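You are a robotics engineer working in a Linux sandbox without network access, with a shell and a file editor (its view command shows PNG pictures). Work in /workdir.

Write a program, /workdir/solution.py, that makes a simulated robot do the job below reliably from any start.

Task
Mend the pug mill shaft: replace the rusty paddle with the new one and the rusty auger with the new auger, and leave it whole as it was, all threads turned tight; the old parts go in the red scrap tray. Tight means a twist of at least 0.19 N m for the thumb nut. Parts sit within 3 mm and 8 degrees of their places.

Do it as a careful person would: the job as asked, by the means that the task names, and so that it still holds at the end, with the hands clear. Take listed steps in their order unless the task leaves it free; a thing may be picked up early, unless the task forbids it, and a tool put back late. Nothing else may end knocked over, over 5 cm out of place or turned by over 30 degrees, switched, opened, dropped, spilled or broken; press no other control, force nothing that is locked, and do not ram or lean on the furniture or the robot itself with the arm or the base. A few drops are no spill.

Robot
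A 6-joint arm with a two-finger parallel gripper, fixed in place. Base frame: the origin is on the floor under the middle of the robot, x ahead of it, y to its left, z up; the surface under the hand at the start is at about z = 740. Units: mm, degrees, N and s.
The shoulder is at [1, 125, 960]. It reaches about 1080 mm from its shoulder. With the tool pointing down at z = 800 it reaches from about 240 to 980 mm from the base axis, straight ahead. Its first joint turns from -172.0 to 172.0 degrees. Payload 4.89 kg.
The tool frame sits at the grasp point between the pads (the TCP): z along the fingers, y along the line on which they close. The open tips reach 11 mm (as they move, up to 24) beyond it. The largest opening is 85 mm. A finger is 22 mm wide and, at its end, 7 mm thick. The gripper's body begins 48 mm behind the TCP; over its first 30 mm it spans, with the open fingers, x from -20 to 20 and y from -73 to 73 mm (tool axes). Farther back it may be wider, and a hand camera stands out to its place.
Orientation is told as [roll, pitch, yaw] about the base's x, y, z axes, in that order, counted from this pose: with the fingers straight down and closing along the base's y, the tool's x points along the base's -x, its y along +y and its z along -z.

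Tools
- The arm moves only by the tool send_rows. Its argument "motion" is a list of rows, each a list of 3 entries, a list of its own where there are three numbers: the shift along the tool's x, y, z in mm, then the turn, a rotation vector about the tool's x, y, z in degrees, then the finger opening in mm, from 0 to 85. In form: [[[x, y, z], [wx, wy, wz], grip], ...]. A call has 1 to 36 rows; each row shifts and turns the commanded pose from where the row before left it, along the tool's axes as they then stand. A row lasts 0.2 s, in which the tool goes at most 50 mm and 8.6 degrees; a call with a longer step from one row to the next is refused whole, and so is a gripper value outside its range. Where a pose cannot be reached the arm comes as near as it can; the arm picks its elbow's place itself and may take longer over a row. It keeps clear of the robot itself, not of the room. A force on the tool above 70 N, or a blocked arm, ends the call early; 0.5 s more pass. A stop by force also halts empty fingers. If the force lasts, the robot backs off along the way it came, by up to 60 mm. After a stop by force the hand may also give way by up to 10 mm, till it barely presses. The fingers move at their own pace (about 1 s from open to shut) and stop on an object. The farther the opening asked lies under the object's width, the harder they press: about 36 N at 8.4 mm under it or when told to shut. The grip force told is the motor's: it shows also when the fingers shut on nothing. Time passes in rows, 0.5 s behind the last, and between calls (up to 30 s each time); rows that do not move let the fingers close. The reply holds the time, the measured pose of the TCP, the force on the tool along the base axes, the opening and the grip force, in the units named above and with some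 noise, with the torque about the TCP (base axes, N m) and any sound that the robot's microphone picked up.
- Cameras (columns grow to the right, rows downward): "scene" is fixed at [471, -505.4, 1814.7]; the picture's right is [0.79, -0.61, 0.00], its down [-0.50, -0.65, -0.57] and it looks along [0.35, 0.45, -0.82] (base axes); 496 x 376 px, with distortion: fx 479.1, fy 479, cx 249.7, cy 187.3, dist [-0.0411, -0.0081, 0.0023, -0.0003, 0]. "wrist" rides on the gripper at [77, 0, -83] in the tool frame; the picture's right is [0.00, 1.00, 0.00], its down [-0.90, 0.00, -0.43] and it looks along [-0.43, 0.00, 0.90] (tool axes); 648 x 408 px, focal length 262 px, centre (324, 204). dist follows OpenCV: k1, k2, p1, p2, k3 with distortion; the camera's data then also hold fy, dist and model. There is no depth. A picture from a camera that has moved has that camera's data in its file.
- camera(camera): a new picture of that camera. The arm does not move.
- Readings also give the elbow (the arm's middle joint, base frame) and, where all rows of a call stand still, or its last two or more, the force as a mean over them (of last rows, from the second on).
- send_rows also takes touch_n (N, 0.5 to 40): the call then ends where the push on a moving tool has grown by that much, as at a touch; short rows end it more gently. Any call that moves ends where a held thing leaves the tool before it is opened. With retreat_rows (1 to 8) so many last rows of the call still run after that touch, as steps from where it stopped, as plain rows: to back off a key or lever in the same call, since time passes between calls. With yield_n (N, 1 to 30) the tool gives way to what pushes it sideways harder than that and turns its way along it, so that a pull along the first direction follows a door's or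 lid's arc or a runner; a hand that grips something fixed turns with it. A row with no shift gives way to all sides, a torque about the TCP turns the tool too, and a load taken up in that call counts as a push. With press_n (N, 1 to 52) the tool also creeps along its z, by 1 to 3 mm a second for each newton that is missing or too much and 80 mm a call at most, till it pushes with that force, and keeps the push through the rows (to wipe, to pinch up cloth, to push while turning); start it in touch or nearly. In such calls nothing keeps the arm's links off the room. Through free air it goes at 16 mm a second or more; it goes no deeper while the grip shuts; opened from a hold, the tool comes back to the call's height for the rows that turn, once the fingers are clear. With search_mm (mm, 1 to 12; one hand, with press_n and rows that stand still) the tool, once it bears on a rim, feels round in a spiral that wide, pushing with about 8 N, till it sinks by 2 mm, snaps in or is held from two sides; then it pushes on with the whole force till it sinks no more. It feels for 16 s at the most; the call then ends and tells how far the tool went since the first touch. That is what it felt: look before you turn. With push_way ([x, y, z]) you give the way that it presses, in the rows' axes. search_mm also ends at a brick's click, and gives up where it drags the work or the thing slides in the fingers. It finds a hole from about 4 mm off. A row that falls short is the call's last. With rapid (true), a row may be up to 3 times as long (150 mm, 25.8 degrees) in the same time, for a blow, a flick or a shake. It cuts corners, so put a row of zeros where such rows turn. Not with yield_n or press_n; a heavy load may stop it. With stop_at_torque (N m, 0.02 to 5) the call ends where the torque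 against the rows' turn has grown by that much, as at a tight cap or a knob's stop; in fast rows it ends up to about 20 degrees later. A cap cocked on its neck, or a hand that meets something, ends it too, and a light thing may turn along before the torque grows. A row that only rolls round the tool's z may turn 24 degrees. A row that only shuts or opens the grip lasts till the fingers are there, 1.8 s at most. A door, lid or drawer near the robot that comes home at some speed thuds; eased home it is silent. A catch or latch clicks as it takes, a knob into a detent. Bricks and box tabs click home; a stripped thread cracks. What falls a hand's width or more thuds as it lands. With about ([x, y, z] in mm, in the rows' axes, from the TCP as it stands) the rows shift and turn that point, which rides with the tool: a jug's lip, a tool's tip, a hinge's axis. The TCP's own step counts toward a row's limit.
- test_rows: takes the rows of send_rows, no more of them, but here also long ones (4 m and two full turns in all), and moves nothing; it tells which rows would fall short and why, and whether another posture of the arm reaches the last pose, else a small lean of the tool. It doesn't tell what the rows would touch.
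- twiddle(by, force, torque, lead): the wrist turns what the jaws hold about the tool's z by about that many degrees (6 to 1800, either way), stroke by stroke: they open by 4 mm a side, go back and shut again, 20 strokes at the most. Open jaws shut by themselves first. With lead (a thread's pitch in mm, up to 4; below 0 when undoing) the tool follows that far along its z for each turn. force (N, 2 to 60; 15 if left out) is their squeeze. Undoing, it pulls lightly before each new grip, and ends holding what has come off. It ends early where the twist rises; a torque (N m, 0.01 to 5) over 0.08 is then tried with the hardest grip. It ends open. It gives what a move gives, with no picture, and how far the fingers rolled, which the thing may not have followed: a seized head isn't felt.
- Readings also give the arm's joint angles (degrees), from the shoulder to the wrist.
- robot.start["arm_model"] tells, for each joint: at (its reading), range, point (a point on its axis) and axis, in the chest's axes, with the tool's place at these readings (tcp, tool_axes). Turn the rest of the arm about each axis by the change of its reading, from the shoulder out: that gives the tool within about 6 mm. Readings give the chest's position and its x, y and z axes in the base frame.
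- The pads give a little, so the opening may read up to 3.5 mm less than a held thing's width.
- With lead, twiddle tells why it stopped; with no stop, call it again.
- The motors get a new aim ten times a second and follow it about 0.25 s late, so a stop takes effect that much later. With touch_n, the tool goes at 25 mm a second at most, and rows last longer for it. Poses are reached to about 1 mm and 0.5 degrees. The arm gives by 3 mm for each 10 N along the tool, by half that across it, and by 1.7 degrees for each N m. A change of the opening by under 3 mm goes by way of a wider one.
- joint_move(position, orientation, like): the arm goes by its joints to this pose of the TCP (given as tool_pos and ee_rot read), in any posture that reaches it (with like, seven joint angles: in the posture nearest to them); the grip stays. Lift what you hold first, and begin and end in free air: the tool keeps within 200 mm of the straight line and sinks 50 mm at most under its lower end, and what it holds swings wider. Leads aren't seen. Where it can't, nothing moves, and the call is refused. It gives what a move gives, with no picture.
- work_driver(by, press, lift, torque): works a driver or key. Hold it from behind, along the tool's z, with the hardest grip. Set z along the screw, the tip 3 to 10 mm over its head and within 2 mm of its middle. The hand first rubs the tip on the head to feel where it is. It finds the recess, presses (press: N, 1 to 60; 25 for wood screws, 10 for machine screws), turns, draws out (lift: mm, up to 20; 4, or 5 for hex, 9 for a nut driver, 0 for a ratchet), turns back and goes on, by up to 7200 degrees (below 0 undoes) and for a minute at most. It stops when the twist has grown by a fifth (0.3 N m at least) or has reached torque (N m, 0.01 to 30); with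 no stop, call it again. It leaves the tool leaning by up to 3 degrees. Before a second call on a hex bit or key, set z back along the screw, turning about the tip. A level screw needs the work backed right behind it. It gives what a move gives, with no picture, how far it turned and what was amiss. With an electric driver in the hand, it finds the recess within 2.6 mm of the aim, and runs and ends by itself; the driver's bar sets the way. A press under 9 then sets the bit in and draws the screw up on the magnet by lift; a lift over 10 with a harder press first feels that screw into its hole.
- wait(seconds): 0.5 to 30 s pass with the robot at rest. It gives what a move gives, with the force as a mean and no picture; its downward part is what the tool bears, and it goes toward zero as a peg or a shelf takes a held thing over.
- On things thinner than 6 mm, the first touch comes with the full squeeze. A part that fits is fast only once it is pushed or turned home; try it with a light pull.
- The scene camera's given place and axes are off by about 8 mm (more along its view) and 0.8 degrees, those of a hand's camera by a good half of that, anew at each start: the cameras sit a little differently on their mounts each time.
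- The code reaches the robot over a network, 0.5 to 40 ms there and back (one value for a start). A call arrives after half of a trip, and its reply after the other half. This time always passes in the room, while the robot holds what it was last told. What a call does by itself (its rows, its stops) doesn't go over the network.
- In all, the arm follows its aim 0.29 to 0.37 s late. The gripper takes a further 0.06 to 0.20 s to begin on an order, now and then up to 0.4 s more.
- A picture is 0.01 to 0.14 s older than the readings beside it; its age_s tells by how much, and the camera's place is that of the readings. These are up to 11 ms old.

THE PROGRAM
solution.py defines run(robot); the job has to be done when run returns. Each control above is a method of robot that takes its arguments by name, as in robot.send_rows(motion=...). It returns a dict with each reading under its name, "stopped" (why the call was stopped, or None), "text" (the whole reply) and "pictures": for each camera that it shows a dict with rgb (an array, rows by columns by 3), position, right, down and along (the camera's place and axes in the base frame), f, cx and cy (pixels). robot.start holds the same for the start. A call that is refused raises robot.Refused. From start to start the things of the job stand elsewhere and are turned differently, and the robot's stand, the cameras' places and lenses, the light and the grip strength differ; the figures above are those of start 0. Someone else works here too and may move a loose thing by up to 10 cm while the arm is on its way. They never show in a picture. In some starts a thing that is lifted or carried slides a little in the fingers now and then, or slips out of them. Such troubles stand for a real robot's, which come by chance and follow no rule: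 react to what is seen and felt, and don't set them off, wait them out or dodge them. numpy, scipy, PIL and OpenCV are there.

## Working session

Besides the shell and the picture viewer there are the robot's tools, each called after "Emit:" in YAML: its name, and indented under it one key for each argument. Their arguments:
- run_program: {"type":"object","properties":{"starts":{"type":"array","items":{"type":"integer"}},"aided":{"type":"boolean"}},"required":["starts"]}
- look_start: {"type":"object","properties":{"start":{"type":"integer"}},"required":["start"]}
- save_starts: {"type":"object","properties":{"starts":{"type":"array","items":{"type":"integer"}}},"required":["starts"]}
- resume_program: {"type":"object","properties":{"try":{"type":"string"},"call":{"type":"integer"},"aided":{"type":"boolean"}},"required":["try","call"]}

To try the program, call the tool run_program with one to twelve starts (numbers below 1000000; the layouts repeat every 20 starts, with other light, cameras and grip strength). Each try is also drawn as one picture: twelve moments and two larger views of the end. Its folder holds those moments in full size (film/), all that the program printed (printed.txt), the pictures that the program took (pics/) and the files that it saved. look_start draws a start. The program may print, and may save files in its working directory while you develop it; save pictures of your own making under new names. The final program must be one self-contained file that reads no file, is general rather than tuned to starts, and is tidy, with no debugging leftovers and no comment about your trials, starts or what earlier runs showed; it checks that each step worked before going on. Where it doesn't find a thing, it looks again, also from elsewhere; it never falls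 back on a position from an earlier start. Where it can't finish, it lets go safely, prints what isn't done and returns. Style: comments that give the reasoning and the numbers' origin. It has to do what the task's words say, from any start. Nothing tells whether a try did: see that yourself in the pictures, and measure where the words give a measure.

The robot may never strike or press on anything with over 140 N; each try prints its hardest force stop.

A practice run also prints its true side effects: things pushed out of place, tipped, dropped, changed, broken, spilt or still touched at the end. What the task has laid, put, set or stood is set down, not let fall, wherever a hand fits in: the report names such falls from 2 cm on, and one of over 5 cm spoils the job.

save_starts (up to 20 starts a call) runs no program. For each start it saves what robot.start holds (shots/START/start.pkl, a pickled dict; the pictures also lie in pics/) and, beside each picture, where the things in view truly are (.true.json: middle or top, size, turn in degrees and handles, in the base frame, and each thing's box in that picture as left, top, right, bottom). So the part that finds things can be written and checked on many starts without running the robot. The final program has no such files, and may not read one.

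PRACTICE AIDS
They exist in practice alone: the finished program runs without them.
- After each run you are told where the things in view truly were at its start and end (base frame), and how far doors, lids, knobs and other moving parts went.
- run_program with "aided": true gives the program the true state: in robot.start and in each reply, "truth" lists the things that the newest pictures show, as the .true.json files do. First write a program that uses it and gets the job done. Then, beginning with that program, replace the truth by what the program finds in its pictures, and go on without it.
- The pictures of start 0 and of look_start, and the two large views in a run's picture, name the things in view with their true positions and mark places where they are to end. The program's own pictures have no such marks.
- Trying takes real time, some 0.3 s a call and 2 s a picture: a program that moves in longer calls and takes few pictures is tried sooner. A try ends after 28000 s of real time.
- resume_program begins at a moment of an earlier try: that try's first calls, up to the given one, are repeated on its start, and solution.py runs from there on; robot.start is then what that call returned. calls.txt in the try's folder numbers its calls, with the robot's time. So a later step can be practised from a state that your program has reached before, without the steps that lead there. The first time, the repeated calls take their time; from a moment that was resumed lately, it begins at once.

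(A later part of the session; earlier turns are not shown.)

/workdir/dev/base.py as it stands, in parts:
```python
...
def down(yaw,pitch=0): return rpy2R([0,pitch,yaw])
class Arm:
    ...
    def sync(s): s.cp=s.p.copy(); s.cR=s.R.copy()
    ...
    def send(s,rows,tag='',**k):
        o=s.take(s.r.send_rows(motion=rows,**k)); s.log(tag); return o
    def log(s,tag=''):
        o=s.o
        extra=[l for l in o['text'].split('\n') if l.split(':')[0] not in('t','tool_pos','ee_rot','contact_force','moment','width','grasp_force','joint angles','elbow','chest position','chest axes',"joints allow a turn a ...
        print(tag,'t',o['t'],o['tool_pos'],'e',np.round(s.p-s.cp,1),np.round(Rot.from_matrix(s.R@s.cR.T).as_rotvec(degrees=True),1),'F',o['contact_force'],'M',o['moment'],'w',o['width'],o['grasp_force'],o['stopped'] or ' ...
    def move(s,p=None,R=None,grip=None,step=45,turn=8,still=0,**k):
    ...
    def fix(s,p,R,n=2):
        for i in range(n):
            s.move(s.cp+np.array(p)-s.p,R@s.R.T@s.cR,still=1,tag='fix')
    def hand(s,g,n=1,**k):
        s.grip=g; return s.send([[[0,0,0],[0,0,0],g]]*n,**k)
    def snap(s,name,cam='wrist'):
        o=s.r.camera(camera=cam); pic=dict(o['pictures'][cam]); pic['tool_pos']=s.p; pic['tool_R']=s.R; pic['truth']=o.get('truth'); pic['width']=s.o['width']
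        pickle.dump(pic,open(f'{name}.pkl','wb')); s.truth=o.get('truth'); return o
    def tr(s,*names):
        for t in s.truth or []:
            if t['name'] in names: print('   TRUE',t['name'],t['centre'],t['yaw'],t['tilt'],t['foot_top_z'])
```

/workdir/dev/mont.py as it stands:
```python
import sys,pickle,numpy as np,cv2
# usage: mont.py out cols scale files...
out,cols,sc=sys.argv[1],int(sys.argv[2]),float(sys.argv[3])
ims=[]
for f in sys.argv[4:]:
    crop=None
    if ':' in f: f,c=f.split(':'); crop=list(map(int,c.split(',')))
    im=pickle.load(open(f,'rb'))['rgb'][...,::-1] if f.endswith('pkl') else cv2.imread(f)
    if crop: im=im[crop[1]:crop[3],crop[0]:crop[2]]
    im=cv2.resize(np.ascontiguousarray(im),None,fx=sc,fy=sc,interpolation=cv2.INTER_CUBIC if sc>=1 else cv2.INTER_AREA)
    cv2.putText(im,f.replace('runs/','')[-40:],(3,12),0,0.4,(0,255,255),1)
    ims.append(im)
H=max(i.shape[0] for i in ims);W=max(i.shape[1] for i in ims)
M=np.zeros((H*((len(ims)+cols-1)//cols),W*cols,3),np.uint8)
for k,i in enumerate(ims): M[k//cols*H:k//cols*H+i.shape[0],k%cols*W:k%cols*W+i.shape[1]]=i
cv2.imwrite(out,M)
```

Emit:
resume_program:
  try: "003_start0"
  call: 42
  aided: true

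```text
start 0: the program ran to its end; ended at 579 s after 49 calls; force stops 0; side effects: none; picture: runs/004_start0/film.png
truly, at the start (base frame, mm): paddle middle [800.0, 100.0, 794.0], turned -90.0 degrees; paddle middle [800.0, 100.0, 822.0], turned 0.0 degrees; paddle middle [683.0, -99.0, 754.0], turned 152.0 degrees; paddle middle [800.0, 100.0, 878.0], turned 0.0 degrees; auger middle [915.0, -47.0, 767.0], turned -73.0 degrees; thumb nut middle [800.0, 100.0, 955.0], turned -90.0 degrees; rusty paddle middle [800.0, 100.0, 850.0], turned -90.0 degrees; rusty auger middle [800.0, 100.0, 919.0], turned -90.0 degrees; red scrap tray top [800.0, 410.0, 744.0], turned -90.0 degrees
truly, at the end (base frame, mm): paddle middle [800.0, 100.0, 794.0], turned -90.0 degrees; paddle middle [800.0, 100.0, 822.0], turned 0.0 degrees; paddle middle [683.0, -99.0, 754.0], turned 152.0 degrees; paddle middle [800.0, 100.0, 878.0], turned 0.0 degrees; auger middle [915.0, -47.0, 767.0], turned -73.0 degrees; thumb nut middle [800.0, 442.0, 802.0], turned -127.0 degrees; rusty paddle middle [800.0, 100.0, 850.0], turned -90.0 degrees; rusty auger middle [800.0, 442.0, 771.0], turned -86.0 degrees; red scrap tray top [800.0, 410.0, 744.0], turned -90.0 degrees; scrap tray middle [800.0, 410.0, 755.0], turned -90.0 degrees
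[-0.8  1.4  1.6] [0. 0. 0.] F [-0.5, 0.2, 0.6] M [0.02, 0.0, 0.04] w 55.2 0.1  
fix t 552.1 [800.3, 99.5, 951.4] e [-0.5  0.9  1. ] [-0.   0.1  0.1] F [-0.5, -0.2, -0.1] M [-0.01, -0.03, 0.03] w 55.2 0.1  
 t 553.9 [800.4, 99.8, 951.6] e [-0.4  1.2  1.2] [0.1 0.1 0.1] F [-0.3, 1.7, -0.5] M [0.03, 0.0, 0.03] w 36.0 35.8  ['mean force: [-0.09, 0.89, 0.2]']
   TRUE rusty auger [800.0, 100.0, 919.0] -86.0 0 [892.0, 946.0]
 t 556.2 [800.1, 100.0, 988.4] e [-0.7  1.4 -2. ] [-0.   0.2  0.1] F [-0.2, 0.4, -5.2] M [0.01, 0.0, -0.04] w 36.0 35.8  
 t 559.5 [800.4, 98.9, 1049.8] e [-0.4  0.3 -0.6] [-0.   0.1  0.1] F [-0.4, 0.5, -6.0] M [0.02, 0.0, -0.03] w 36.0 35.5  
   TRUE rusty auger [800.0, 99.0, 1017.0] -86.0 0 [990.0, 1044.0]
wait t 562.0 [800.6, 98.8, 1050.0] e [-0.2  0.2 -0.4] [-0.   0.1  0.1] F [0.0, 0.1, -5.9] M [-0.04, -0.03, -0.01] w 36.0 35.1  ['mean force: [-0.04, -0.08, -5.62]']
 t 564.3 [796.7, 440.8, 1052.3] e [-3.3  0.8  0.3] [ 0.3 -0.4  0.1] F [0.2, 0.3, -6.0] M [-0.04, -0.01, 0.02] w 36.0 35.6  
 t 566.2 [797.2, 440.6, 820.5] e [-2.8  0.6  0.5] [ 0.1 -0.1  0.1] F [-0.3, 0.7, -5.9] M [0.0, 0.01, 0.01] w 36.0 35.7  
 t 569.1 [800.3, 441.6, 803.7] e [0.3 1.6 8.7] [0.1 0.  0.1] F [-0.8, 0.4, -4.3] M [-0.02, -0.04, 0.01] w 36.0 35.5 stopped in row 12: the force on the tool changed by as much as was asked; the commanded pose now lies on the row's line, as far along as the tool got ["stopped in row 12: the force on the tool changed by as much as was asked; the commanded pose now lies on the row's line, as far along as the tool got"]
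 t 570.7 [800.3, 441.7, 803.7] e [0.  0.1 0. ] [0. 0. 0.] F [0.1, 0.4, -0.2] M [-0.01, 0.0, 0.0] w 55.2 0.0  ['mean force: [-0.38, -0.14, -1.07]']
 t 572.0 [800.1, 437.0, 901.9] e [ 0.1 -3.   1.9] [ 0.  -0.1  0. ] F [0.8, -0.3, 0.9] M [-0.03, -0.02, -0.01] w 55.2 0.0  
   TRUE rusty auger [800.0, 442.0, 771.0] -86.0 0 [744.0, 798.0]
 t 573.3 [800.2, 437.0, 1030.7] e [ 0.2 -3.   0.7] [ 0.1 -0.2  0. ] F [-0.1, -0.5, 0.1] M [0.02, 0.01, -0.02] w 84.9 0.1  
 t 575.6 [797.8, 98.9, 1028.3] e [-2.2 -1.1 -1.7] [ 0.2 -0.1  0. ] F [0.1, 0.0, 0.3] M [-0.01, 0.01, 0.03] w 84.9 0.1  
 t 576.4 [797.9, 99.0, 983.6] e [-2.1 -1.  -1.4] [0. 0. 0.] F [-0.6, 0.4, -0.3] M [-0.03, -0.01, -0.03] w 84.9 0.0  
 t 578.4 [777.4, 99.3, 985.3] e [-2.6 -0.7  0.3] [-0.1 -0.1 -0.1] F [-1.1, 0.9, 0.0] M [-0.01, 0.02, -0.02] w 84.9 0.0  
 t 579.3 [788.1, 100.8, 945.4] e [-1.9  0.8  0.4] [-0.1 -0.2 -0.1] F [-0.1, 0.0, 0.2] M [-0.03, -0.02, 0.01] w 84.9 0.0
```

```bash
cd /workdir; R=runs/004_start0; head -32 $R/printed.txt | cut -c1-330; python3 dev/mont.py pics/v.png 3 2 $R/{nut_held,aug_top,aug_held,aug_down,sh0,sh1}.pkl:174,100,474,400
```

```text
 t 114.2 [800.1, 100.0, 974.0] e [0.3 0.1 0.2] [0. 0. 0.] F [-0.2, 0.2, 0.6] M [-0.01, 0.0, -0.01] w 53.9 0.1  
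tw t 179.1 [799.8, 100.2, 977.3] e [0. 0. 0.] [0. 0. 0.] F [-0.5, -0.7, 0.5] M [0.01, -0.02, 0.01] w 52.4 0.0  ['mean force: [0.22, -0.22, -0.01]', 'fingers rolled: -720.0', 'strokes: 5']
real 49.90617918968201
   TRUE thumb nut [800.0, 100.0, 960.0] 105.0 0 [951.0, 968.0]
tw t 244.2 [800.0, 99.5, 980.4] e [0. 0. 0.] [0. 0. 0.] F [0.1, 0.2, -0.1] M [0.0, -0.01, 0.01] w 52.4 0.1  ['mean force: [-0.12, -0.21, -0.03]', 'fingers rolled: -720.0', 'strokes: 5']
real 49.94204354286194
   TRUE thumb nut [800.0, 100.0, 962.0] 105.0 0 [954.0, 971.0]
tw t 307.7 [799.9, 100.1, 983.4] e [0. 0. 0.] [0. 0. 0.] F [-0.2, 0.5, 0.0] M [0.05, 0.0, 0.01] w 52.6 0.0  ['mean force: [-0.19, 0.19, -0.4]', 'fingers rolled: -541.0', 'strokes: 6']
real 43.51305365562439
   TRUE thumb nut [800.0, 100.0, 963.0] -110.0 0 [954.0, 971.0]
tw t 385.2 [799.7, 99.8, 986.4] e [0. 0. 0.] [0. 0. 0.] F [0.0, -0.4, -0.5] M [0.01, -0.01, -0.01] w 53.9 0.0  ['mean force: [-0.04, 0.27, -0.31]', 'fingers rolled: -294.0', 'strokes: 7']
real 46.83142113685608
   TRUE thumb nut [800.0, 100.0, 963.0] -69.0 0 [954.0, 971.0]
tw t 456.2 [799.8, 100.1, 988.0] e [0. 0. 0.] [0. 0. 0.] F [0.0, -0.1, 0.8] M [0.02, 0.03, 0.0] w 53.7 0.1  ['mean force: [-0.14, 0.01, -0.14]', 'fingers rolled: -497.0', 'strokes: 8']
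real 49.59450578689575
   TRUE thumb nut [800.0, 100.0, 963.0] 126.0 0 [954.0, 971.0]
tw t 530.7 [799.6, 100.3, 989.8] e [0. 0. 0.] [0. 0. 0.] F [0.2, -0.2, -0.2] M [-0.02, -0.05, -0.06] w 53.1 0.1  ['mean force: [0.16, -0.11, -0.05]', 'fingers rolled: -536.0', 'strokes: 8']
real 51.69742202758789
   TRUE thumb nut [800.0, 100.0, 963.0] -124.0 0 [954.0, 971.0]
 t 532.6 [799.0, 99.3, 1019.7] e [-0.6 -1.  -0.1] [0. 0. 0.] F [0.5, 0.1, -0.1] M [-0.01, -0.02, 0.0] w 25.3 0.0  
   TRUE thumb nut [800.0, 100.0, 963.0] -124.0 0 [954.0, 971.0]
 t 534.5 [800.6, 98.6, 1030.1] e [ 0.6 -1.4  0.1] [-0.1  0.2  0. ] F [0.9, 0.4, 0.1] M [0.01, 0.0, -0.02] w 25.3 0.0  
   TRUE thumb nut [800.0, 100.0, 963.0] -124.0 0 [954.0, 971.0]
wait t 537.0 [800.5, 98.7, 1030.0] e [ 0.5 -1.3  0. ] [-0.1  0.3  0.1] F [-0.5, 0.3, -0.6] M [0.0, 0.03, 0.0] w 25.3 0.0  ['mean force: [-0.17, -0.01, 0.0]']
 t 538.7 [620.7, 148.2, 1031.1] e [ 0.7 -1.8  1.1] [ 0.  -0.1  0.1] F [0.0, -0.2, -0.1] M [-0.01, -0.03, 0.02] w 25.3 0.1  
 t 540.6 [618.9, 149.1, 780.4] e [-1.1 -0.9  0.4] [-0.   0.2  0.1] F [0.0, 0.4, -0.1] M [0.0, -0.01, 0.03] w 25.3 0.1  
 t 543.3 [620.1, 148.3, 764.0] e [ 0.1 -1.7  9. ] [-0.   0.1  0.1] F [0.3, -0.2, 0.3] M [0.0, -0.01, 0.02] w 25.3 0.1 stopped in row 11: the force on the tool changed by as much as was asked; the commanded pose now lies on the row's line, as far along as the tool got ["stopped in row 11: the force on the tool changed by as much 
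 t 544.8 [620.1, 148.3, 763.9] e [ 0.   0.  -0.1] [0. 0. 0.] F [0.3, 0.2, 0.8] M [-0.03, -0.02, 0.01] w 55.2 0.1  ['mean force: [-0.11, -0.01, 0.08]']
 t 545.9 [619.1, 149.2, 840.1] e [-0.9 -0.8  0.1] [ 0.  -0.1 -0. ] F [1.0, -0.3, -0.5] M [0.01, -0.02, -0.01] w 55.2 0.0  
   TRUE thumb nut [800.0, 100.0, 963.0] -124.0 0 [954.0, 971.0]
 t 547.6 [617.3, 149.5, 1029.5] e [-2.7 -0.5 -0.5] [ 0.  -0.1 -0. ] F [-0.2, 0.2, 1.0] M [0.01, -0.03, 0.02] w 55.2 0.0  
 t 549.2 [800.0, 100.1, 1030.5] e [0.  0.1 0.5] [-0.   0.1 -0. ] F [-0.3, -0.8, -0.1] M [0.03, 0.01, -0.03] w 55.2 0.1  
```

View /workdir/pics/v.png

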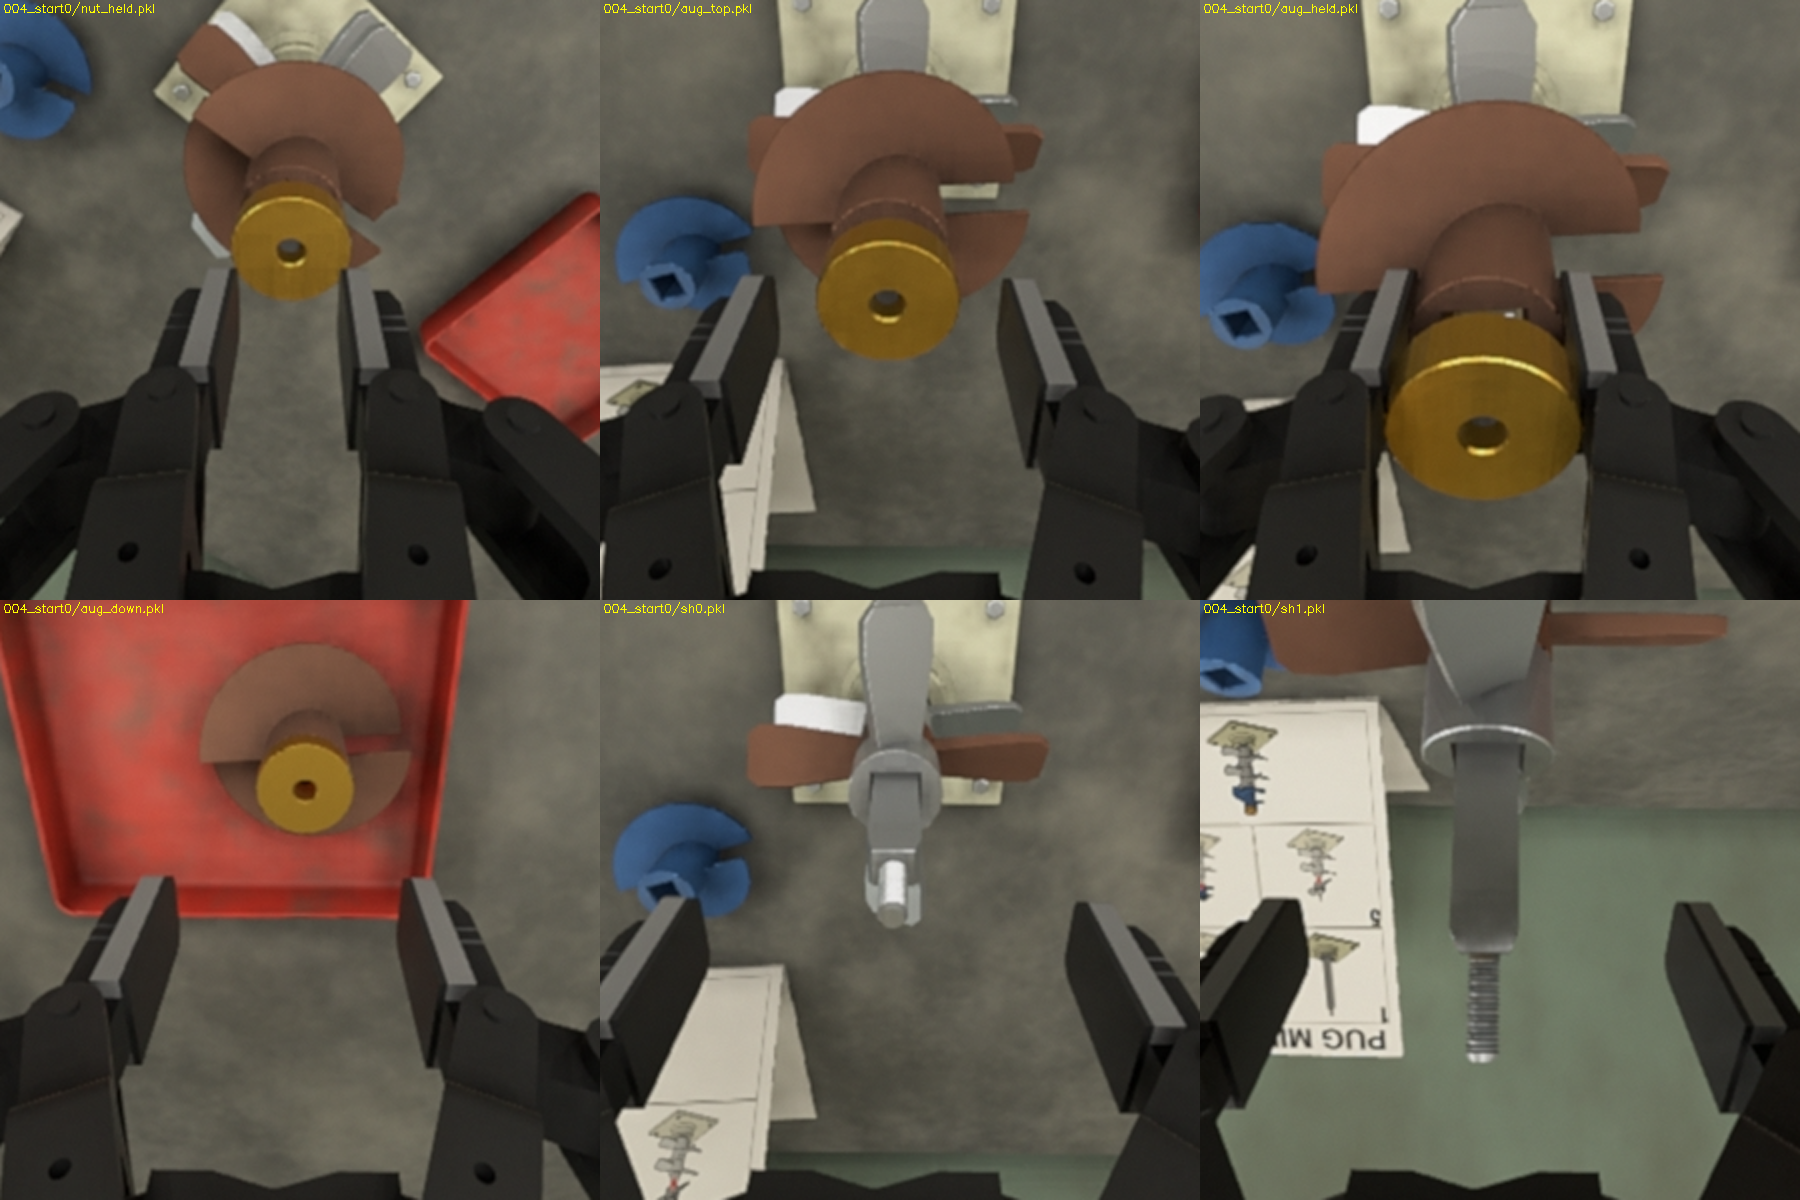

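```bash
cd /workdir; python3 - <<'E'
import pickle,glob,numpy as np
from scipy.spatial.transform import Rotation as Rot
np.set_printoptions(precision=2,suppress=True)
for f in sorted(glob.glob('runs/00[24]*/*.pkl')):
    p=pickle.load(open(f,'rb'))
    if p['rgb'].shape[0]!=408: continue
    C=np.array([p['right'],p['down'],p['along']]).T; T=p['tool_R']
    N=np.array([[0,1,0],[-.9029,0,-.4299],[-.4299,0,.9029]]).T
    print(f[5:],p['tool_pos'],T.T@(p['position']-p['tool_pos']),(p['position']-p['tool_pos'])-(C@N.T)@[77,0,-83.2],Rot.from_matrix(T.T@C@N.T).as_rotvec(degrees=True))
E
sed -i "s/if l.split(':')\[0\] not in(/if not l.startswith('stopped') and l.split(':')[0] not in(/; s/o\['stopped'\] or ''/(o['stopped'] or '')[:90]/" dev/base.py
cat > dev/e4.py <<'E'
import time
def roll(a,deg,lead=0,per=24,**k):
    n=int(np.ceil(abs(deg)/per))
    o=a.send([[[0,0,lead*deg/360/n],[0,0,deg/n],a.grip]]*n,**k)
    if o['stopped']: a.sync()
    else:
        a.cp=a.cp+a.cR[:,2]*lead*deg/360; a.cR=a.cR@Rot.from_rotvec([0,0,deg],degrees=True).as_matrix()
    return o
def run(robot):
    a=Arm(robot); a.grip=46
    a.move([800,100,972],down(0))
    for i in range(10):
        a.grip=46; j=a.o['joint angles'][6]
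        roll(a,165-j,tag='back'); print(a.o['joint angles'])
        a.hand(25,tag='shut')
        roll(a,-330,1.25,tag='undo')
        if i>=4:
            z=a.cp.copy()
            a.move(z+[0,0,3],still=3,tag='pull')
            if a.o['mean force'][2]>-4: break
            a.move(z)
        a.hand(46,tag='open')
    a.move(a.cp+[0,0,20],step=5,touch_n=8); a.snap('nut_held'); a.tr('thumb nut')
    roll(a,165)
    a.move([800,100,1030],down(0),still=5); a.snap('nut_held2'); a.tr('thumb nut')
    a.move([620,200,1030]); a.move([620,200,780]); a.move([620,200,755],step=2,touch_n=4); a.hand(55); a.move([620,200,840]); a.snap('nut_down'); a.tr('thumb nut')
    a.move([620,200,1030]); a.move([800,100,1030],down(0)); a.move([800,100,990]); a.snap('aug_top')
    a.move([800,100,952]); a.fix([800,100,952],down(0),1); a.hand(25,3); a.snap('aug_held'); a.tr('rusty auger')
    a.move(a.cp+[0,0,100],step=5,touch_n=15); a.snap('aug_held2'); a.tr('rusty auger')
    a.move([800,440,1052],still=5); a.move([800,440,820]); a.move([800,440,795],step=2,touch_n=4); a.hand(55); a.move([800,440,900]);a.snap('aug_down'); a.tr('rusty auger')
    a.move([800,440,1030],grip=60); a.move([720,100,1030],down(0,-42)); 
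    R=down(0,-42); G=np.array([800,100,878+6])-R[:,2]*8
    a.move(G-R[:,2]*60,R); a.snap('pad_pre'); a.move(G,step=10,touch_n=8); a.fix(G,R,1); a.snap('pad_at')
    a.hand(0,3); a.snap('pad_held'); a.tr('paddle')
    a.move(a.cp+[0,0,120],step=5,touch_n=15); a.move(still=5); a.snap('pad_held2'); a.tr('paddle')
E
cat dev/base.py dev/e4.py > solution.py
```

```text
002_start0/a0.pkl [ 759.5  100.4 1060.2] [ 76.99  -0.05 -83.53] [ 0.03 -0.16  0.34] [ 0.05 -0.01  0.01]
002_start0/a1.pkl [ 800.4  100.2 1009.3] [ 77.25  -0.4  -83.37] [-0.26 -0.46  0.15] [0.02 0.01 0.02]
002_start0/a2.pkl [ 836.9  100.  1017.2] [ 77.51  -0.29 -83.22] [-0.56 -0.33  0.14] [-0.01  0.04  0.04]
002_start0/a3.pkl [698.5 101.7 900.8] [ 76.79  -0.16 -83.44] [-0.01 -0.15  0.32] [ 0.01 -0.   -0.02]
002_start0/a4.pkl [698.8 100.1 850.7] [ 77.08  -0.35 -83.17] [-0.04 -0.44 -0.03] [ 0.02 -0.02  0.04]
002_start0/c0.pkl [ 900.  -198.8  980.4] [ 77.33  -0.39 -83.4 ] [-0.34 -0.35  0.14] [ 0.   -0.04 -0.03]
002_start0/c1.pkl [ 901.1 -200.7  901.1] [ 77.    -0.61 -83.21] [-0.01 -0.63 -0.01] [ 0.03  0.01 -0.02]
002_start0/g0.pkl [ 919.4  -47.9 1016.8] [ 77.09  -0.11 -83.43] [-0.17 -0.23  0.16] [0.03 0.05 0.07]
002_start0/g1.pkl [902.9 -44.3 849.9] [ 76.94  -0.37 -83.4 ] [ 0.03 -0.53  0.16] [0.04 0.02 0.08]
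002_start0/p0.pkl [684.8 -99.1 830. ] [ 76.9   -0.25 -83.2 ] [-0.   -0.38  0.07] [-0.   -0.06  0.07]
002_start0/p1.pkl [681.7 -97.9 829.3] [ 77.2    0.05 -83.47] [-0.21 -0.18  0.23] [-0.04  0.03  0.  ]
004_start0/aug_down.pkl [800.1 437.  901.9] [ 76.96  -0.22 -83.33] [-0.01 -0.25  0.08] [-0.02  0.04  0.05]
004_start0/aug_held.pkl [800.4  99.8 951.6] [ 77.35  -0.12 -83.17] [-0.35 -0.2  -0.05] [0.04 0.01 0.02]
004_start0/aug_held2.pkl [ 800.4   98.9 1049.8] [ 77.35  -0.27 -83.47] [-0.4  -0.27  0.2 ] [ 0.01  0.04 -0.  ]
004_start0/aug_top.pkl [800.3 100.6 990.6] [ 76.89  -0.47 -83.23] [ 0.15 -0.48  0.06] [-0.   -0.03  0.01]
004_start0/n0.pkl [799.8 100.2 977.3] [ 76.57   0.42 -83.13] [-0.69 -0.05  0.05] [ 0.01 -0.09  0.01]
004_start0/n1.pkl [800.   99.5 980.4] [ 76.59   0.12 -83.38] [-0.53 -0.04  0.19] [-0.08 -0.02 -0.04]
004_start0/n2.pkl [799.9 100.1 983.4] [ 76.72   0.52 -83.51] [-0.66 -0.36  0.43] [-0.04 -0.09 -0.03]
004_start0/n3.pkl [799.7  99.8 986.4] [ 76.52  -0.25 -83.24] [-0.38 -0.44  0.02] [0.02 0.01 0.05]
004_start0/n4.pkl [799.8 100.1 988. ] [ 77.35   0.   -83.17] [-0.27 -0.13  0.03] [-0.06 -0.04 -0.01]
004_start0/n5.pkl [799.6 100.3 989.8] [ 77.49  -0.22 -83.41] [-0.24 -0.48  0.19] [-0.04  0.01  0.03]
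004_start0/nut_down.pkl [619.1 149.2 840.1] [ 77.2   -0.27 -83.1 ] [-0.23 -0.3  -0.12] [-0.    0.02  0.03]
004_start0/nut_held.pkl [ 799.    99.3 1019.7] [ 77.31   0.15 -83.21] [-0.34 -0.08  0.  ] [-0.04  0.    0.03]
004_start0/nut_held2.pkl [ 800.6   98.6 1030.1] [ 77.29  -0.45 -83.23] [-0.39 -0.38 -0.07] [-0.01  0.07 -0.04]
004_start0/sh0.pkl [797.9  99.  983.6] [ 77.    -0.52 -83.1 ] [-0.   -0.59 -0.09] [ 0.   -0.    0.05]
004_start0/sh1.pkl [788.1 100.8 945.4] [ 76.78  -0.15 -83.14] [ 0.2  -0.3  -0.01] [0.07 0.06 0.03]
```

Emit:
resume_program:
  try: "003_start0"
  call: 40
  aided: true

```text
start 0: the program ran to its end; ended at 178 s after 72 calls; force stops 0; side effects: pug paddle3 is still touched; picture: runs/005_start0/film.png
truly, at the start (base frame, mm): paddle middle [800.0, 100.0, 794.0], turned -90.0 degrees; paddle middle [800.0, 100.0, 822.0], turned 0.0 degrees; paddle middle [683.0, -99.0, 754.0], turned 152.0 degrees; paddle middle [800.0, 100.0, 878.0], turned 0.0 degrees; auger middle [915.0, -47.0, 767.0], turned -73.0 degrees; thumb nut middle [800.0, 100.0, 955.0], turned -90.0 degrees; rusty paddle middle [800.0, 100.0, 850.0], turned -90.0 degrees; rusty auger middle [800.0, 100.0, 919.0], turned -90.0 degrees; red scrap tray top [800.0, 410.0, 744.0], turned -90.0 degrees
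truly, at the end (base frame, mm): paddle middle [800.0, 100.0, 794.0], turned -90.0 degrees; paddle middle [800.0, 100.0, 822.0], turned 0.0 degrees; paddle middle [683.0, -99.0, 754.0], turned 152.0 degrees; paddle middle [799.0, 99.0, 997.0], turned 0.0 degrees; auger middle [915.0, -47.0, 767.0], turned -73.0 degrees; thumb nut middle [1000.0, -17.0, 748.0], turned -82.0 degrees; rusty paddle middle [800.0, 100.0, 850.0], turned -90.0 degrees; rusty auger middle [801.0, 433.0, 771.0], turned -90.0 degrees; scrap tray middle [800.0, 410.0, 755.0], turned -90.0 degrees
UE rusty auger [799.0, 99.0, 1019.0] -90.0 0 [992.0, 1046.0]
 t 151.1 [800.9, 431.8, 1052.9] e [ 0.9 -8.2  0.9] [ 0.1 -0.1  0. ] F [0.6, 0.1, -4.0] M [0.01, 0.02, -0.01] w 35.7 36.1  ['out of reach, approached as far as the arm can: row 8 (row 8: joint 3 at its end (1 is at the shoulder); short by 7.0 mm and 0.0 degrees)']
 t 153.0 [801.4, 432.5, 821.6] e [ 1.4 -7.5  1.6] [-0. -0.  0.] F [-0.5, 0.0, -4.5] M [-0.02, 0.06, 0.01] w 35.7 36.1  
 t 155.7 [800.5, 433.2, 804.3] e [ 0.5 -6.8  9.3] [ 0.1 -0.   0. ] F [0.6, 0.1, -2.3] M [0.03, -0.04, -0.01] w 35.7 35.7 stopped in row 11: the force on the tool changed by as much as was asked; the commanded po 
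 t 157.9 [800.1, 434.7, 804.5] e [-0.4  1.5  0.2] [0. 0. 0.] F [-0.3, 0.1, 0.1] M [0.0, 0.01, 0.0] w 55.1 0.1  ['mean force: [0.09, 0.25, -0.47]']
 t 159.2 [799.0, 441.0, 900.3] e [-1.   1.   0.3] [0. 0. 0.] F [0.1, 0.0, 0.1] M [0.02, -0.01, -0.01] w 55.1 0.1  
   TRUE rusty auger [801.0, 433.0, 771.0] -90.0 0 [744.0, 798.0]
 t 160.5 [799.6, 442.6, 1029.7] e [-0.4  2.6 -0.3] [-0.  -0.1 -0. ] F [0.6, -0.3, -1.0] M [0.0, -0.02, 0.02] w 60.3 0.1  
 t 163.1 [717.6, 98.9, 1029.9] e [-2.4 -1.1 -0.1] [-0.1 -0.1  0.1] F [-0.3, -0.1, 0.4] M [-0.02, 0.05, 0.0] w 60.3 0.0  
 t 164.4 [753.7, 98.6, 934.5] e [-0.8 -1.4 -0. ] [-0.1 -0.1  0.1] F [0.0, 0.8, -0.4] M [0.0, 0.0, 0.0] w 60.3 0.0  
 t 167.5 [793.6, 101.3, 890.4] e [-1.   1.3  0.5] [-0.1 -0.1  0.1] F [-0.7, 0.0, -0.5] M [-0.02, 0.01, 0.01] w 60.3 0.1  
fix t 168.5 [795.0, 100.4, 889.3] e [-0.7  1.7 -0.2] [-0.3 -0.2  0.1] F [0.1, -0.3, 0.0] M [-0.03, 0.01, 0.01] w 60.3 0.1  
 t 170.4 [794.5, 99.7, 889.5] e [-1.2  1.   0. ] [-0.3 -0.2  0.2] F [-0.1, 0.1, 0.3] M [0.02, 0.02, -0.04] w 36.1 34.5  ['mean force: [-0.06, -0.07, 0.19]']
   TRUE paddle [800.0, 100.0, 794.0] -90.0 0 [780.0, 808.0]
   TRUE paddle [800.0, 100.0, 822.0] 0.0 0 [808.0, 836.0]
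   TRUE paddle [683.0, -99.0, 754.0] 152.0 0 [740.0, 768.0]
   TRUE paddle [800.0, 100.0, 878.0] 0.0 0 [864.0, 892.0]
 t 175.9 [794.2, 99.7, 1008.2] e [-1.5  1.  -1.3] [-0.3 -0.1  0.2] F [-0.5, 0.4, -2.8] M [-0.02, 0.01, 0.0] w 36.1 34.9  
 t 177.8 [794.1, 99.2, 1008.6] e [-1.6  0.5 -0.9] [-0.3 -0.2  0.2] F [1.0, -0.4, -1.9] M [0.01, 0.03, 0.02] w 36.1 34.0  ['mean force: [-0.18, -0.06, -2.81]']
   TRUE paddle [800.0, 100.0, 794.0] -90.0 0 [780.0, 808.0]
   TRUE paddle [800.0, 100.0, 822.0] 0.0 0 [808.0, 836.0]
   TRUE paddle [683.0, -99.0, 754.0] 152.0 0 [740.0, 768.0]
   TRUE paddle [799.0, 99.0, 997.0] 0.0 0 [983.0, 1011.0]
```

```bash
cd /workdir; R=runs/005_start0; head -52 $R/printed.txt | grep -v '^open\|^\[' | cut -c1-200; tail -2 $R/calls.txt; python3 dev/mont.py pics/v.png 2 1.3 $R/{pad_pre,pad_held2,aug_held2,nut_held}.pkl
```

```text
 t 48.8 [800.9, 99.8, 971.6] e [ 0.9 -0.2 -0.4] [ 0.1 -0.  -0.1] F [0.4, 1.1, 0.2] M [0.0, -0.01, 0.01] w 45.9 0.0  
back t 50.9 [800.8, 99.7, 971.6] e [ 0.8 -0.3 -0.4] [  -0.2    0.1 -167.4] F [-0.1, 0.0, 0.2] M [0.0, 0.02, -0.01] w 45.9 0.0  
shut t 52.3 [800.9, 100.4, 972.6] e [0.9 0.4 0.6] [-0.1 -0.2  0.2] F [0.0, 2.6, 1.0] M [0.0, 0.01, 0.03] w 35.3 33.7  ['mean force: [-0.41, 1.45, 0.92]']
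undo t 55.9 [801.1, 99.6, 973.9] e [ 1.1 -0.4  1.9] [ -0.1  -0.3 -29.7] F [3.0, -1.4, -0.6] M [0.03, 0.01, -0.05] w 34.9 32.9  
back t 60.4 [800.2, 99.9, 973.6] e [ 0.2 -0.1  0.5] [-0.2 -0.1 29.9] F [-0.2, 1.4, -0.1] M [0.01, -0.03, 0.01] w 46.3 0.1  
shut t 61.7 [800.3, 100.1, 973.7] e [0.3 0.1 0.6] [-0.2 -0.2 -0. ] F [0.1, 2.2, -0.5] M [0.04, 0.06, -0.03] w 34.6 32.2  ['mean force: [0.07, 0.83, -0.04]']
undo t 65.2 [800.4, 99.8, 974.9] e [ 0.4 -0.2  1.8] [ -0.1   0.1 -30. ] F [0.8, 1.7, 0.2] M [0.02, 0.0, -0.05] w 34.6 32.0  
back t 69.7 [801.2, 100.0, 974.7] e [1.2 0.  0.4] [ 0.1 -0.2 30. ] F [0.1, -0.1, 0.4] M [0.02, 0.0, 0.02] w 46.5 0.1  
shut t 71.0 [801.2, 100.2, 974.9] e [1.2 0.2 0.6] [ 0.1 -0.2  0. ] F [-0.8, 1.0, 0.0] M [0.03, -0.05, -0.02] w 34.8 32.4  ['mean force: [-0.09, 0.46, 0.17]']
undo t 74.5 [801.2, 99.5, 976.1] e [ 1.2 -0.5  1.8] [  0.1  -0.4 -30. ] F [2.5, -1.6, -0.1] M [0.01, -0.01, -0.08] w 34.8 31.3  
back t 79.7 [801.3, 100.0, 976.0] e [1.3 0.  0.6] [-0.1  0.1 30. ] F [0.0, 0.6, 0.8] M [0.04, 0.01, -0.01] w 46.2 0.2  
shut t 81.0 [801.3, 100.3, 976.2] e [1.3 0.3 0.8] [-0.   0.1  0. ] F [-0.1, 1.4, 0.4] M [0.02, 0.0, -0.02] w 34.9 32.0  ['mean force: [-0.19, 0.63, 0.36]']
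undo t 84.4 [801.1, 99.7, 977.5] e [ 1.1 -0.3  2.1] [ -0.1  -0.3 -29.7] F [2.9, -1.0, 0.2] M [0.0, 0.05, -0.03] w 34.9 32.1  
back t 89.2 [800.4, 99.9, 978.0] e [ 0.4 -0.1  1.4] [ 0.   0.1 30.1] F [-0.2, 0.8, -0.6] M [-0.05, 0.0, -0.01] w 46.2 0.2  
shut t 90.7 [800.4, 100.0, 978.0] e [0.4 0.  1.4] [ 0.1  0.1 -0.2] F [-0.5, 0.5, 0.2] M [0.03, -0.01, -0.03] w 34.9 32.2  ['mean force: [-0.09, 0.36, -0.07]']
undo t 94.1 [800.5, 99.8, 979.1] e [ 0.5 -0.2  2.5] [  0.    0.1 -30. ] F [-2.7, -2.0, -0.4] M [0.05, -0.01, -0.01] w 34.9 32.4  
pull t 95.6 [800.5, 99.8, 979.1] e [ 0.5 -0.2 -1.6] [0.  0.1 0. ] F [-0.6, -0.5, -7.6] M [0.01, -0.03, 0.04] w 34.9 32.1  ['mean force: [-0.54, -0.74, -7.2]']
 t 96.5 [800.5, 99.8, 979.1] e [ 0.5 -0.2  1.4] [0.  0.1 0. ] F [-3.7, -2.7, -2.8] M [0.04, 0.04, 0.02] w 34.9 32.3  
back t 102.1 [800.7, 99.9, 978.9] e [ 0.7 -0.1  1.2] [ 0.   0.  29.9] F [0.6, -0.2, -0.6] M [0.03, -0.02, -0.04] w 46.4 0.0  
shut t 103.5 [800.7, 100.0, 978.9] e [0.7 0.  1.2] [0. 0. 0.] F [0.4, -0.4, 0.4] M [0.04, 0.02, -0.01] w 34.8 32.8  ['mean force: [-0.19, 0.08, 0.04]']
undo t 107.0 [800.4, 99.9, 980.0] e [ 0.4 -0.1  2.3] [  0.    0.  -30.2] F [-0.9, -0.3, -2.9] M [0.01, 0.02, -0.01] w 34.8 32.3  
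pull t 108.5 [800.4, 99.8, 980.0] e [ 0.4 -0.2 -1.9] [ 0.   0.  -0.2] F [-1.5, -1.0, -7.9] M [0.02, -0.02, 0.0] w 34.8 31.6  ['mean force: [-0.57, -0.22, -7.99]']
 t 109.3 [800.4, 99.9, 980.0] e [ 0.4 -0.1  1.1] [ 0.   0.  -0.2] F [-0.3, -0.7, -3.0] M [0.02, 0.0, -0.01] w 34.8 32.2  
back t 114.3 [800.4, 99.7, 979.9] e [ 0.4 -0.3  1. ] [-0.  -0.2 30. ] F [-0.3, -0.4, -0.1] M [0.01, 0.01, -0.01] w 46.5 0.1  
shut t 115.6 [800.4, 100.1, 980.1] e [0.4 0.1 1.2] [ 0.2 -0.3 -0.1] F [0.1, 0.4, -0.9] M [0.01, 0.02, 0.02] w 34.7 31.9  ['mean force: [-0.02, 0.26, 0.14]']
undo t 119.1 [800.4, 100.2, 981.3] e [0.4 0.2 2.4] [ -0.3  -0.1 -29.9] F [-0.6, -0.6, -0.6] M [-0.03, 0.02, 0.0] w 34.7 32.1  
pull t 120.5 [800.5, 100.2, 984.4] e [0.5 0.2 1.4] [-0.3 -0.   0.1] F [-0.4, -0.8, -2.2] M [0.02, 0.04, -0.03] w 34.7 31.9  ['mean force: [-0.24, -0.04, -1.4]']
 t 122.0 [800.3, 100.2, 1004.4] e [0.3 0.2 1.4] [-0.3 -0.   0.1] F [0.2, -0.3, -0.8] M [0.01, -0.02, -0.04] w 34.7 32.0  
   TRUE thumb nut [800.0, 100.0, 986.0] 58.0 0 [978.0, 995.0]
 t 124.1 [800.8, 100.0, 1004.6] e [0.8 0.  1.6] [  -0.2   -0.3 -164.8] F [0.7, -0.3, -1.0] M [0.01, 0.01, -0.01] w 34.7 32.0  
 t 126.2 [800.9, 99.9, 1032.2] e [ 0.9 -0.1  2.2] [-0.2  0.1  0. ] F [0.4, 0.5, -0.2] M [0.0, 0.03, 0.0] w 25.2 0.1 stopped in row 6: the held thing left the tool; the commanded pose is now the measur
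   TRUE thumb nut [1000.0, -17.0, 748.0] -82.0 0 [740.0, 757.0]
 t 127.8 [619.1, 200.2, 1029.8] e [-0.9  0.2 -0.2] [-0.1 -0.2  0. ] F [-0.7, -0.1, -0.3] M [0.0, 0.0, -0.02] w 25.2 0.1  
 t 129.7 [620.9, 199.8, 781.6] e [ 0.9 -0.2  1.6] [ 0.   0.1 -0. ] F [0.1, -0.5, 0.0] M [0.02, 0.02, -0.02] w 25.2 0.2  
 t 132.4 [619.2, 198.8, 763.8] e [-0.8 -1.2  8.8] [0. 0. 0.] F [-0.4, 0.1, 0.0] M [0.0, -0.01, 0.01] w 25.2 0.2 stopped in row 11: the force on the tool changed by as much as was asked; the commanded 
 t 133.8 [619.3, 198.8, 763.8] e [0.1 0.  0. ] [0. 0. 0.] F [0.7, 0.2, 0.5] M [-0.01, -0.02, -0.02] w 55.0 0.1  ['mean force: [0.08, -0.17, 0.14]']
 t 134.9 [618.8, 201.4, 841.1] e [-1.2  1.4  1.1] [0. 0. 0.] F [-0.5, -0.6, 0.2] M [0.0, -0.03, -0.01] w 55.0 0.0  
   TRUE thumb nut [1000.0, -17.0, 748.0] -82.0 0 [740.0, 757.0]
 t 136.6 [621.1, 201.2, 1029.3] e [ 1.1  1.2 -0.7] [0. 0. 0.] F [0.8, -0.1, -0.2] M [0.03, -0.03, 0.0] w 55.0 0.0  
111 177.8 s send_rows
112 177.8 s camera
```

View /workdir/pics/v.png

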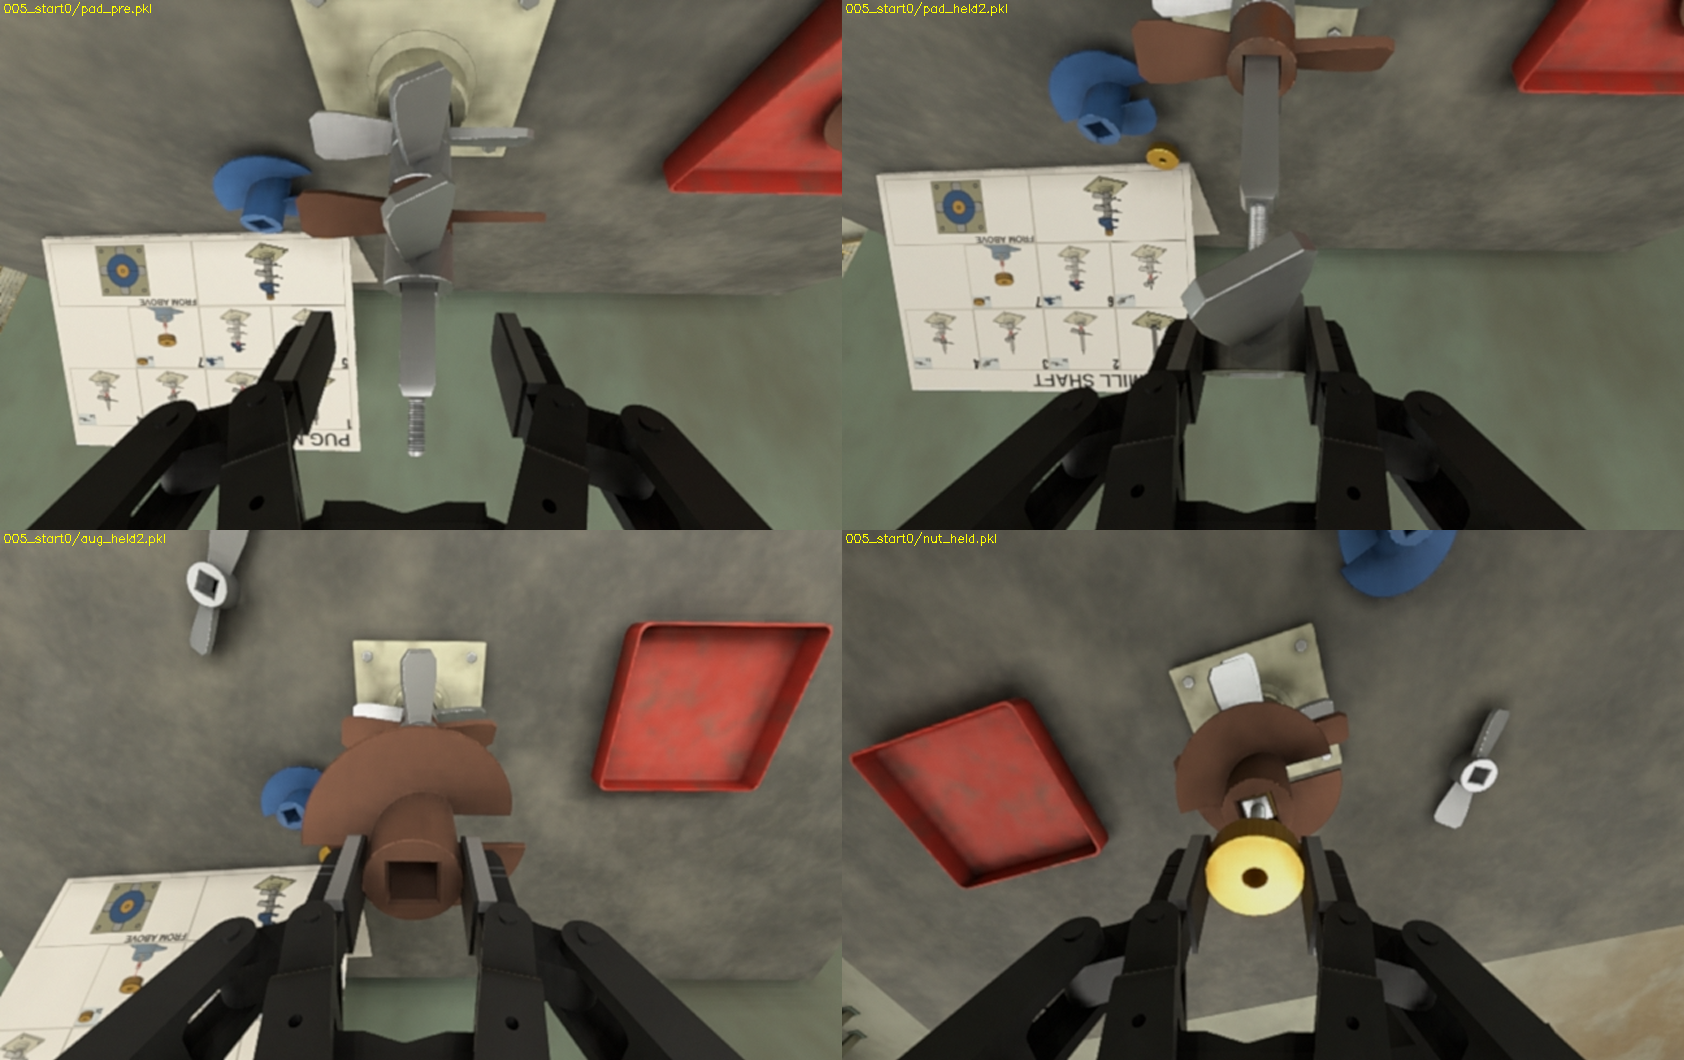

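```bash
cd /workdir; cat > dev/e5.py <<'E'
def run(robot):
    a=Arm(robot); a.grip=0
    H0=np.array([800,100,878.]); G0=np.array([794.5,99.7,889.5]); Rg=Rot.from_rotvec([-.3,-.2,.2],degrees=True).as_matrix()@down(0,-42)
    def pose(off,w,z):
        Q=Rot.from_rotvec(w,degrees=True).as_matrix()
        return np.array([800+off[0],100+off[1],z])+Q@(G0-H0),Q@Rg
    lg=a.log
    for off,w in [((0,0),(0,0,0)),((2,0),(0,0,0)),((0,2),(0,0,0)),((-3.5,0),(0,0,0)),((2.5,-2.5),(0,0,0)),((0,0),(0,0,7)),((0,0),(0,0,-12)),((0,0),(0,4,0)),((0,0),(0,-8,0)),((6,0),(0,0,0))]:
        print('==',off,w)
        a.log=lambda t='':None
        a.move(*pose(off,w,986)); a.fix(*pose(off,w,986),1)
        a.log=lg
        o=a.move(*pose(off,w,915),step=4,touch_n=15)
        if not o['stopped']: a.move(still=3)
        a.log=lambda t='':None
        a.move(a.cp+[0,0,997-a.cp[2]],step=10); a.snap('x')
        print('   ',[(t['centre'],t['yaw'],t['tilt']) for t in a.truth if t['name']=='paddle' and t['centre'][2]>870],a.p-G0+H0)
E
cat dev/base.py dev/e5.py > solution.py
```

```text
(no output)
```

Emit:
resume_program:
  try: "005_start0"
  call: 111
  aided: true

```text
start 0: the simulator could not run this start; take another
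```

```bash
cd /workdir; R=runs/006_start0; head -16 $R/printed.txt | cut -c1-200
```

```text
== (0, 0) (0, 0, 0)
 t 170.3 [767.5, 97.4, 965.2] e [-27.   -2.3  38.7] [-0.7  2.1 -1. ] F [0.9, 0.0, -0.7] M [0.0, -0.01, -0.03] w 0.0 28.9 stopped in row 1: the force on the tool changed by as much as was asked; the co
    [([800.0, 100.0, 878.0], 0.0, 0)] [772.8  97.2 985. ]
== (2, 0) (0, 0, 0)
 t 175.7 [798.5, 99.9, 987.0] e [ 2.   0.2 60.5] [-0.1 -0.8 -0. ] F [1.8, -0.7, 1.0] M [-0.02, -0.04, -0.05] w 0.0 28.6 stopped in row 7: the force on the tool changed by as much as was asked; the com
    [([800.0, 100.0, 878.0], 0.0, 0)] [803.1 100.2 985.2]
== (0, 2) (0, 0, 0)
 t 180.2 [793.2, 101.6, 991.1] e [-1.3 -0.1 64.6] [ 0. -0.  0.] F [-0.2, 0.0, 1.2] M [0.01, 0.03, 0.0] w 0.0 28.9 stopped in row 6: the force on the tool changed by as much as was asked; the commanded
    [([800.0, 100.0, 878.0], 0.0, 0)] [799.5 101.2 984.5]
== (-3.5, 0) (0, 0, 0)
 t 184.7 [790.8, 100.8, 990.8] e [-0.2  1.1 64.3] [-0.1 -0.2 -0. ] F [0.8, 0.4, 1.4] M [0.0, -0.04, 0.03] w 0.0 28.5 stopped in row 6: the force on the tool changed by as much as was asked; the comman
    [([800.0, 100.0, 878.0], 0.0, 0)] [796.6 100.8 985.3]
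== (2.5, -2.5) (0, 0, 0)
 t 189.4 [799.1, 95.9, 986.4] e [ 2.1 -1.3 59.9] [ 0.1 -0.3 -0.1] F [4.8, -1.3, -1.3] M [-0.03, -0.11, -0.01] w 0.0 29.0 stopped in row 7: the force on the tool changed by as much as was asked; the co
    [([800.0, 100.0, 878.0], 0.0, 0)] [802.8  97.1 986.2]
== (0, 0) (0, 0, 7)
```

```bash
cd /workdir; ls runs/006_start0 runs/006_start0/film; paste <(cut -c1-60 runs/005_start0/calls.txt) <(cut -c1-80 runs/006_start0/calls.txt) | sed -n '38,116p' | awk 'NR<6||NR>30' ; tail -5 runs/006_start0/printed.txt | cut -c1-300
```

```text
runs/006_start0:
pics
printed.txt
solution.py
x.pkl
38 45.1 s send_rows	
39 46.2 s send_rows	
40 47.2 s send_rows	
41 48.8 s send_rows	
42 50.9 s send_rows	
68 109.3 s send_rows	
69 110.8 s send_rows	
70 114.3 s send_rows	
71 115.6 s send_rows	
72 119.1 s send_rows	
73 120.5 s send_rows	
74 122.0 s send_rows	
75 122.0 s camera	
76 124.1 s send_rows	
77 126.2 s send_rows	
78 126.2 s camera	
79 127.8 s send_rows	
80 129.7 s send_rows	
81 132.4 s send_rows	
82 133.8 s send_rows	
83 134.9 s send_rows	
84 134.9 s camera	
85 136.6 s send_rows	
86 138.3 s send_rows	
87 139.2 s send_rows	
88 139.2 s camera	
89 140.0 s send_rows	
90 141.1 s send_rows	
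91 143.0 s send_rows	
92 143.0 s camera	
93 147.9 s send_rows	
94 147.9 s camera	
95 151.1 s send_rows	
96 153.0 s send_rows	
97 155.7 s send_rows	
98 157.9 s send_rows	
99 159.2 s send_rows	
100 159.2 s camera	
101 160.5 s send_rows	
102 163.1 s send_rows	
103 164.4 s send_rows	
104 164.4 s camera	
105 167.5 s send_rows	
106 168.5 s send_rows	
107 168.5 s camera	
108 170.4 s send_rows	
109 170.4 s camera	
110 175.9 s send_rows	
111 177.8 s send_rows	
112 177.8 s camera	
    [([800.0, 100.0, 878.0], 0.0, 0)] [802.8  97.1 986.2]
== (0, 0) (0, 0, 7)
 t 194.2 [795.1, 99.1, 990.7] e [ 0.5  0.1 64.2] [ 0.1 -0.5 -0. ] F [0.9, 0.3, 0.9] M [0.02, 0.0, 0.0] w 0.0 28.9 stopped in row 6: the force on the tool changed by as much as was asked; the commanded pos ['stops so far: 3, the hardest at 80 N']
    [([800.0, 100.0, 878.0], 0.0, 0)] [800.7  98.3 985.4]
== (0, 0) (0, 0, -12)ls: cannot access 'runs/006_start0/film': No such file or directory
cut: runs/006_start0/calls.txt: No such file or directory
```

```bash
cd /workdir; R=runs/002_start0; python3 dev/mont.py pics/v.png 2 4 $R/a3.pkl:215,240,435,400 $R/p1.pkl:210,130,430,290 $R/g1.pkl:210,125,430,285 runs/005_start0/pad_held2.pkl:210,140,430,300
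```

```text
(no output)
```

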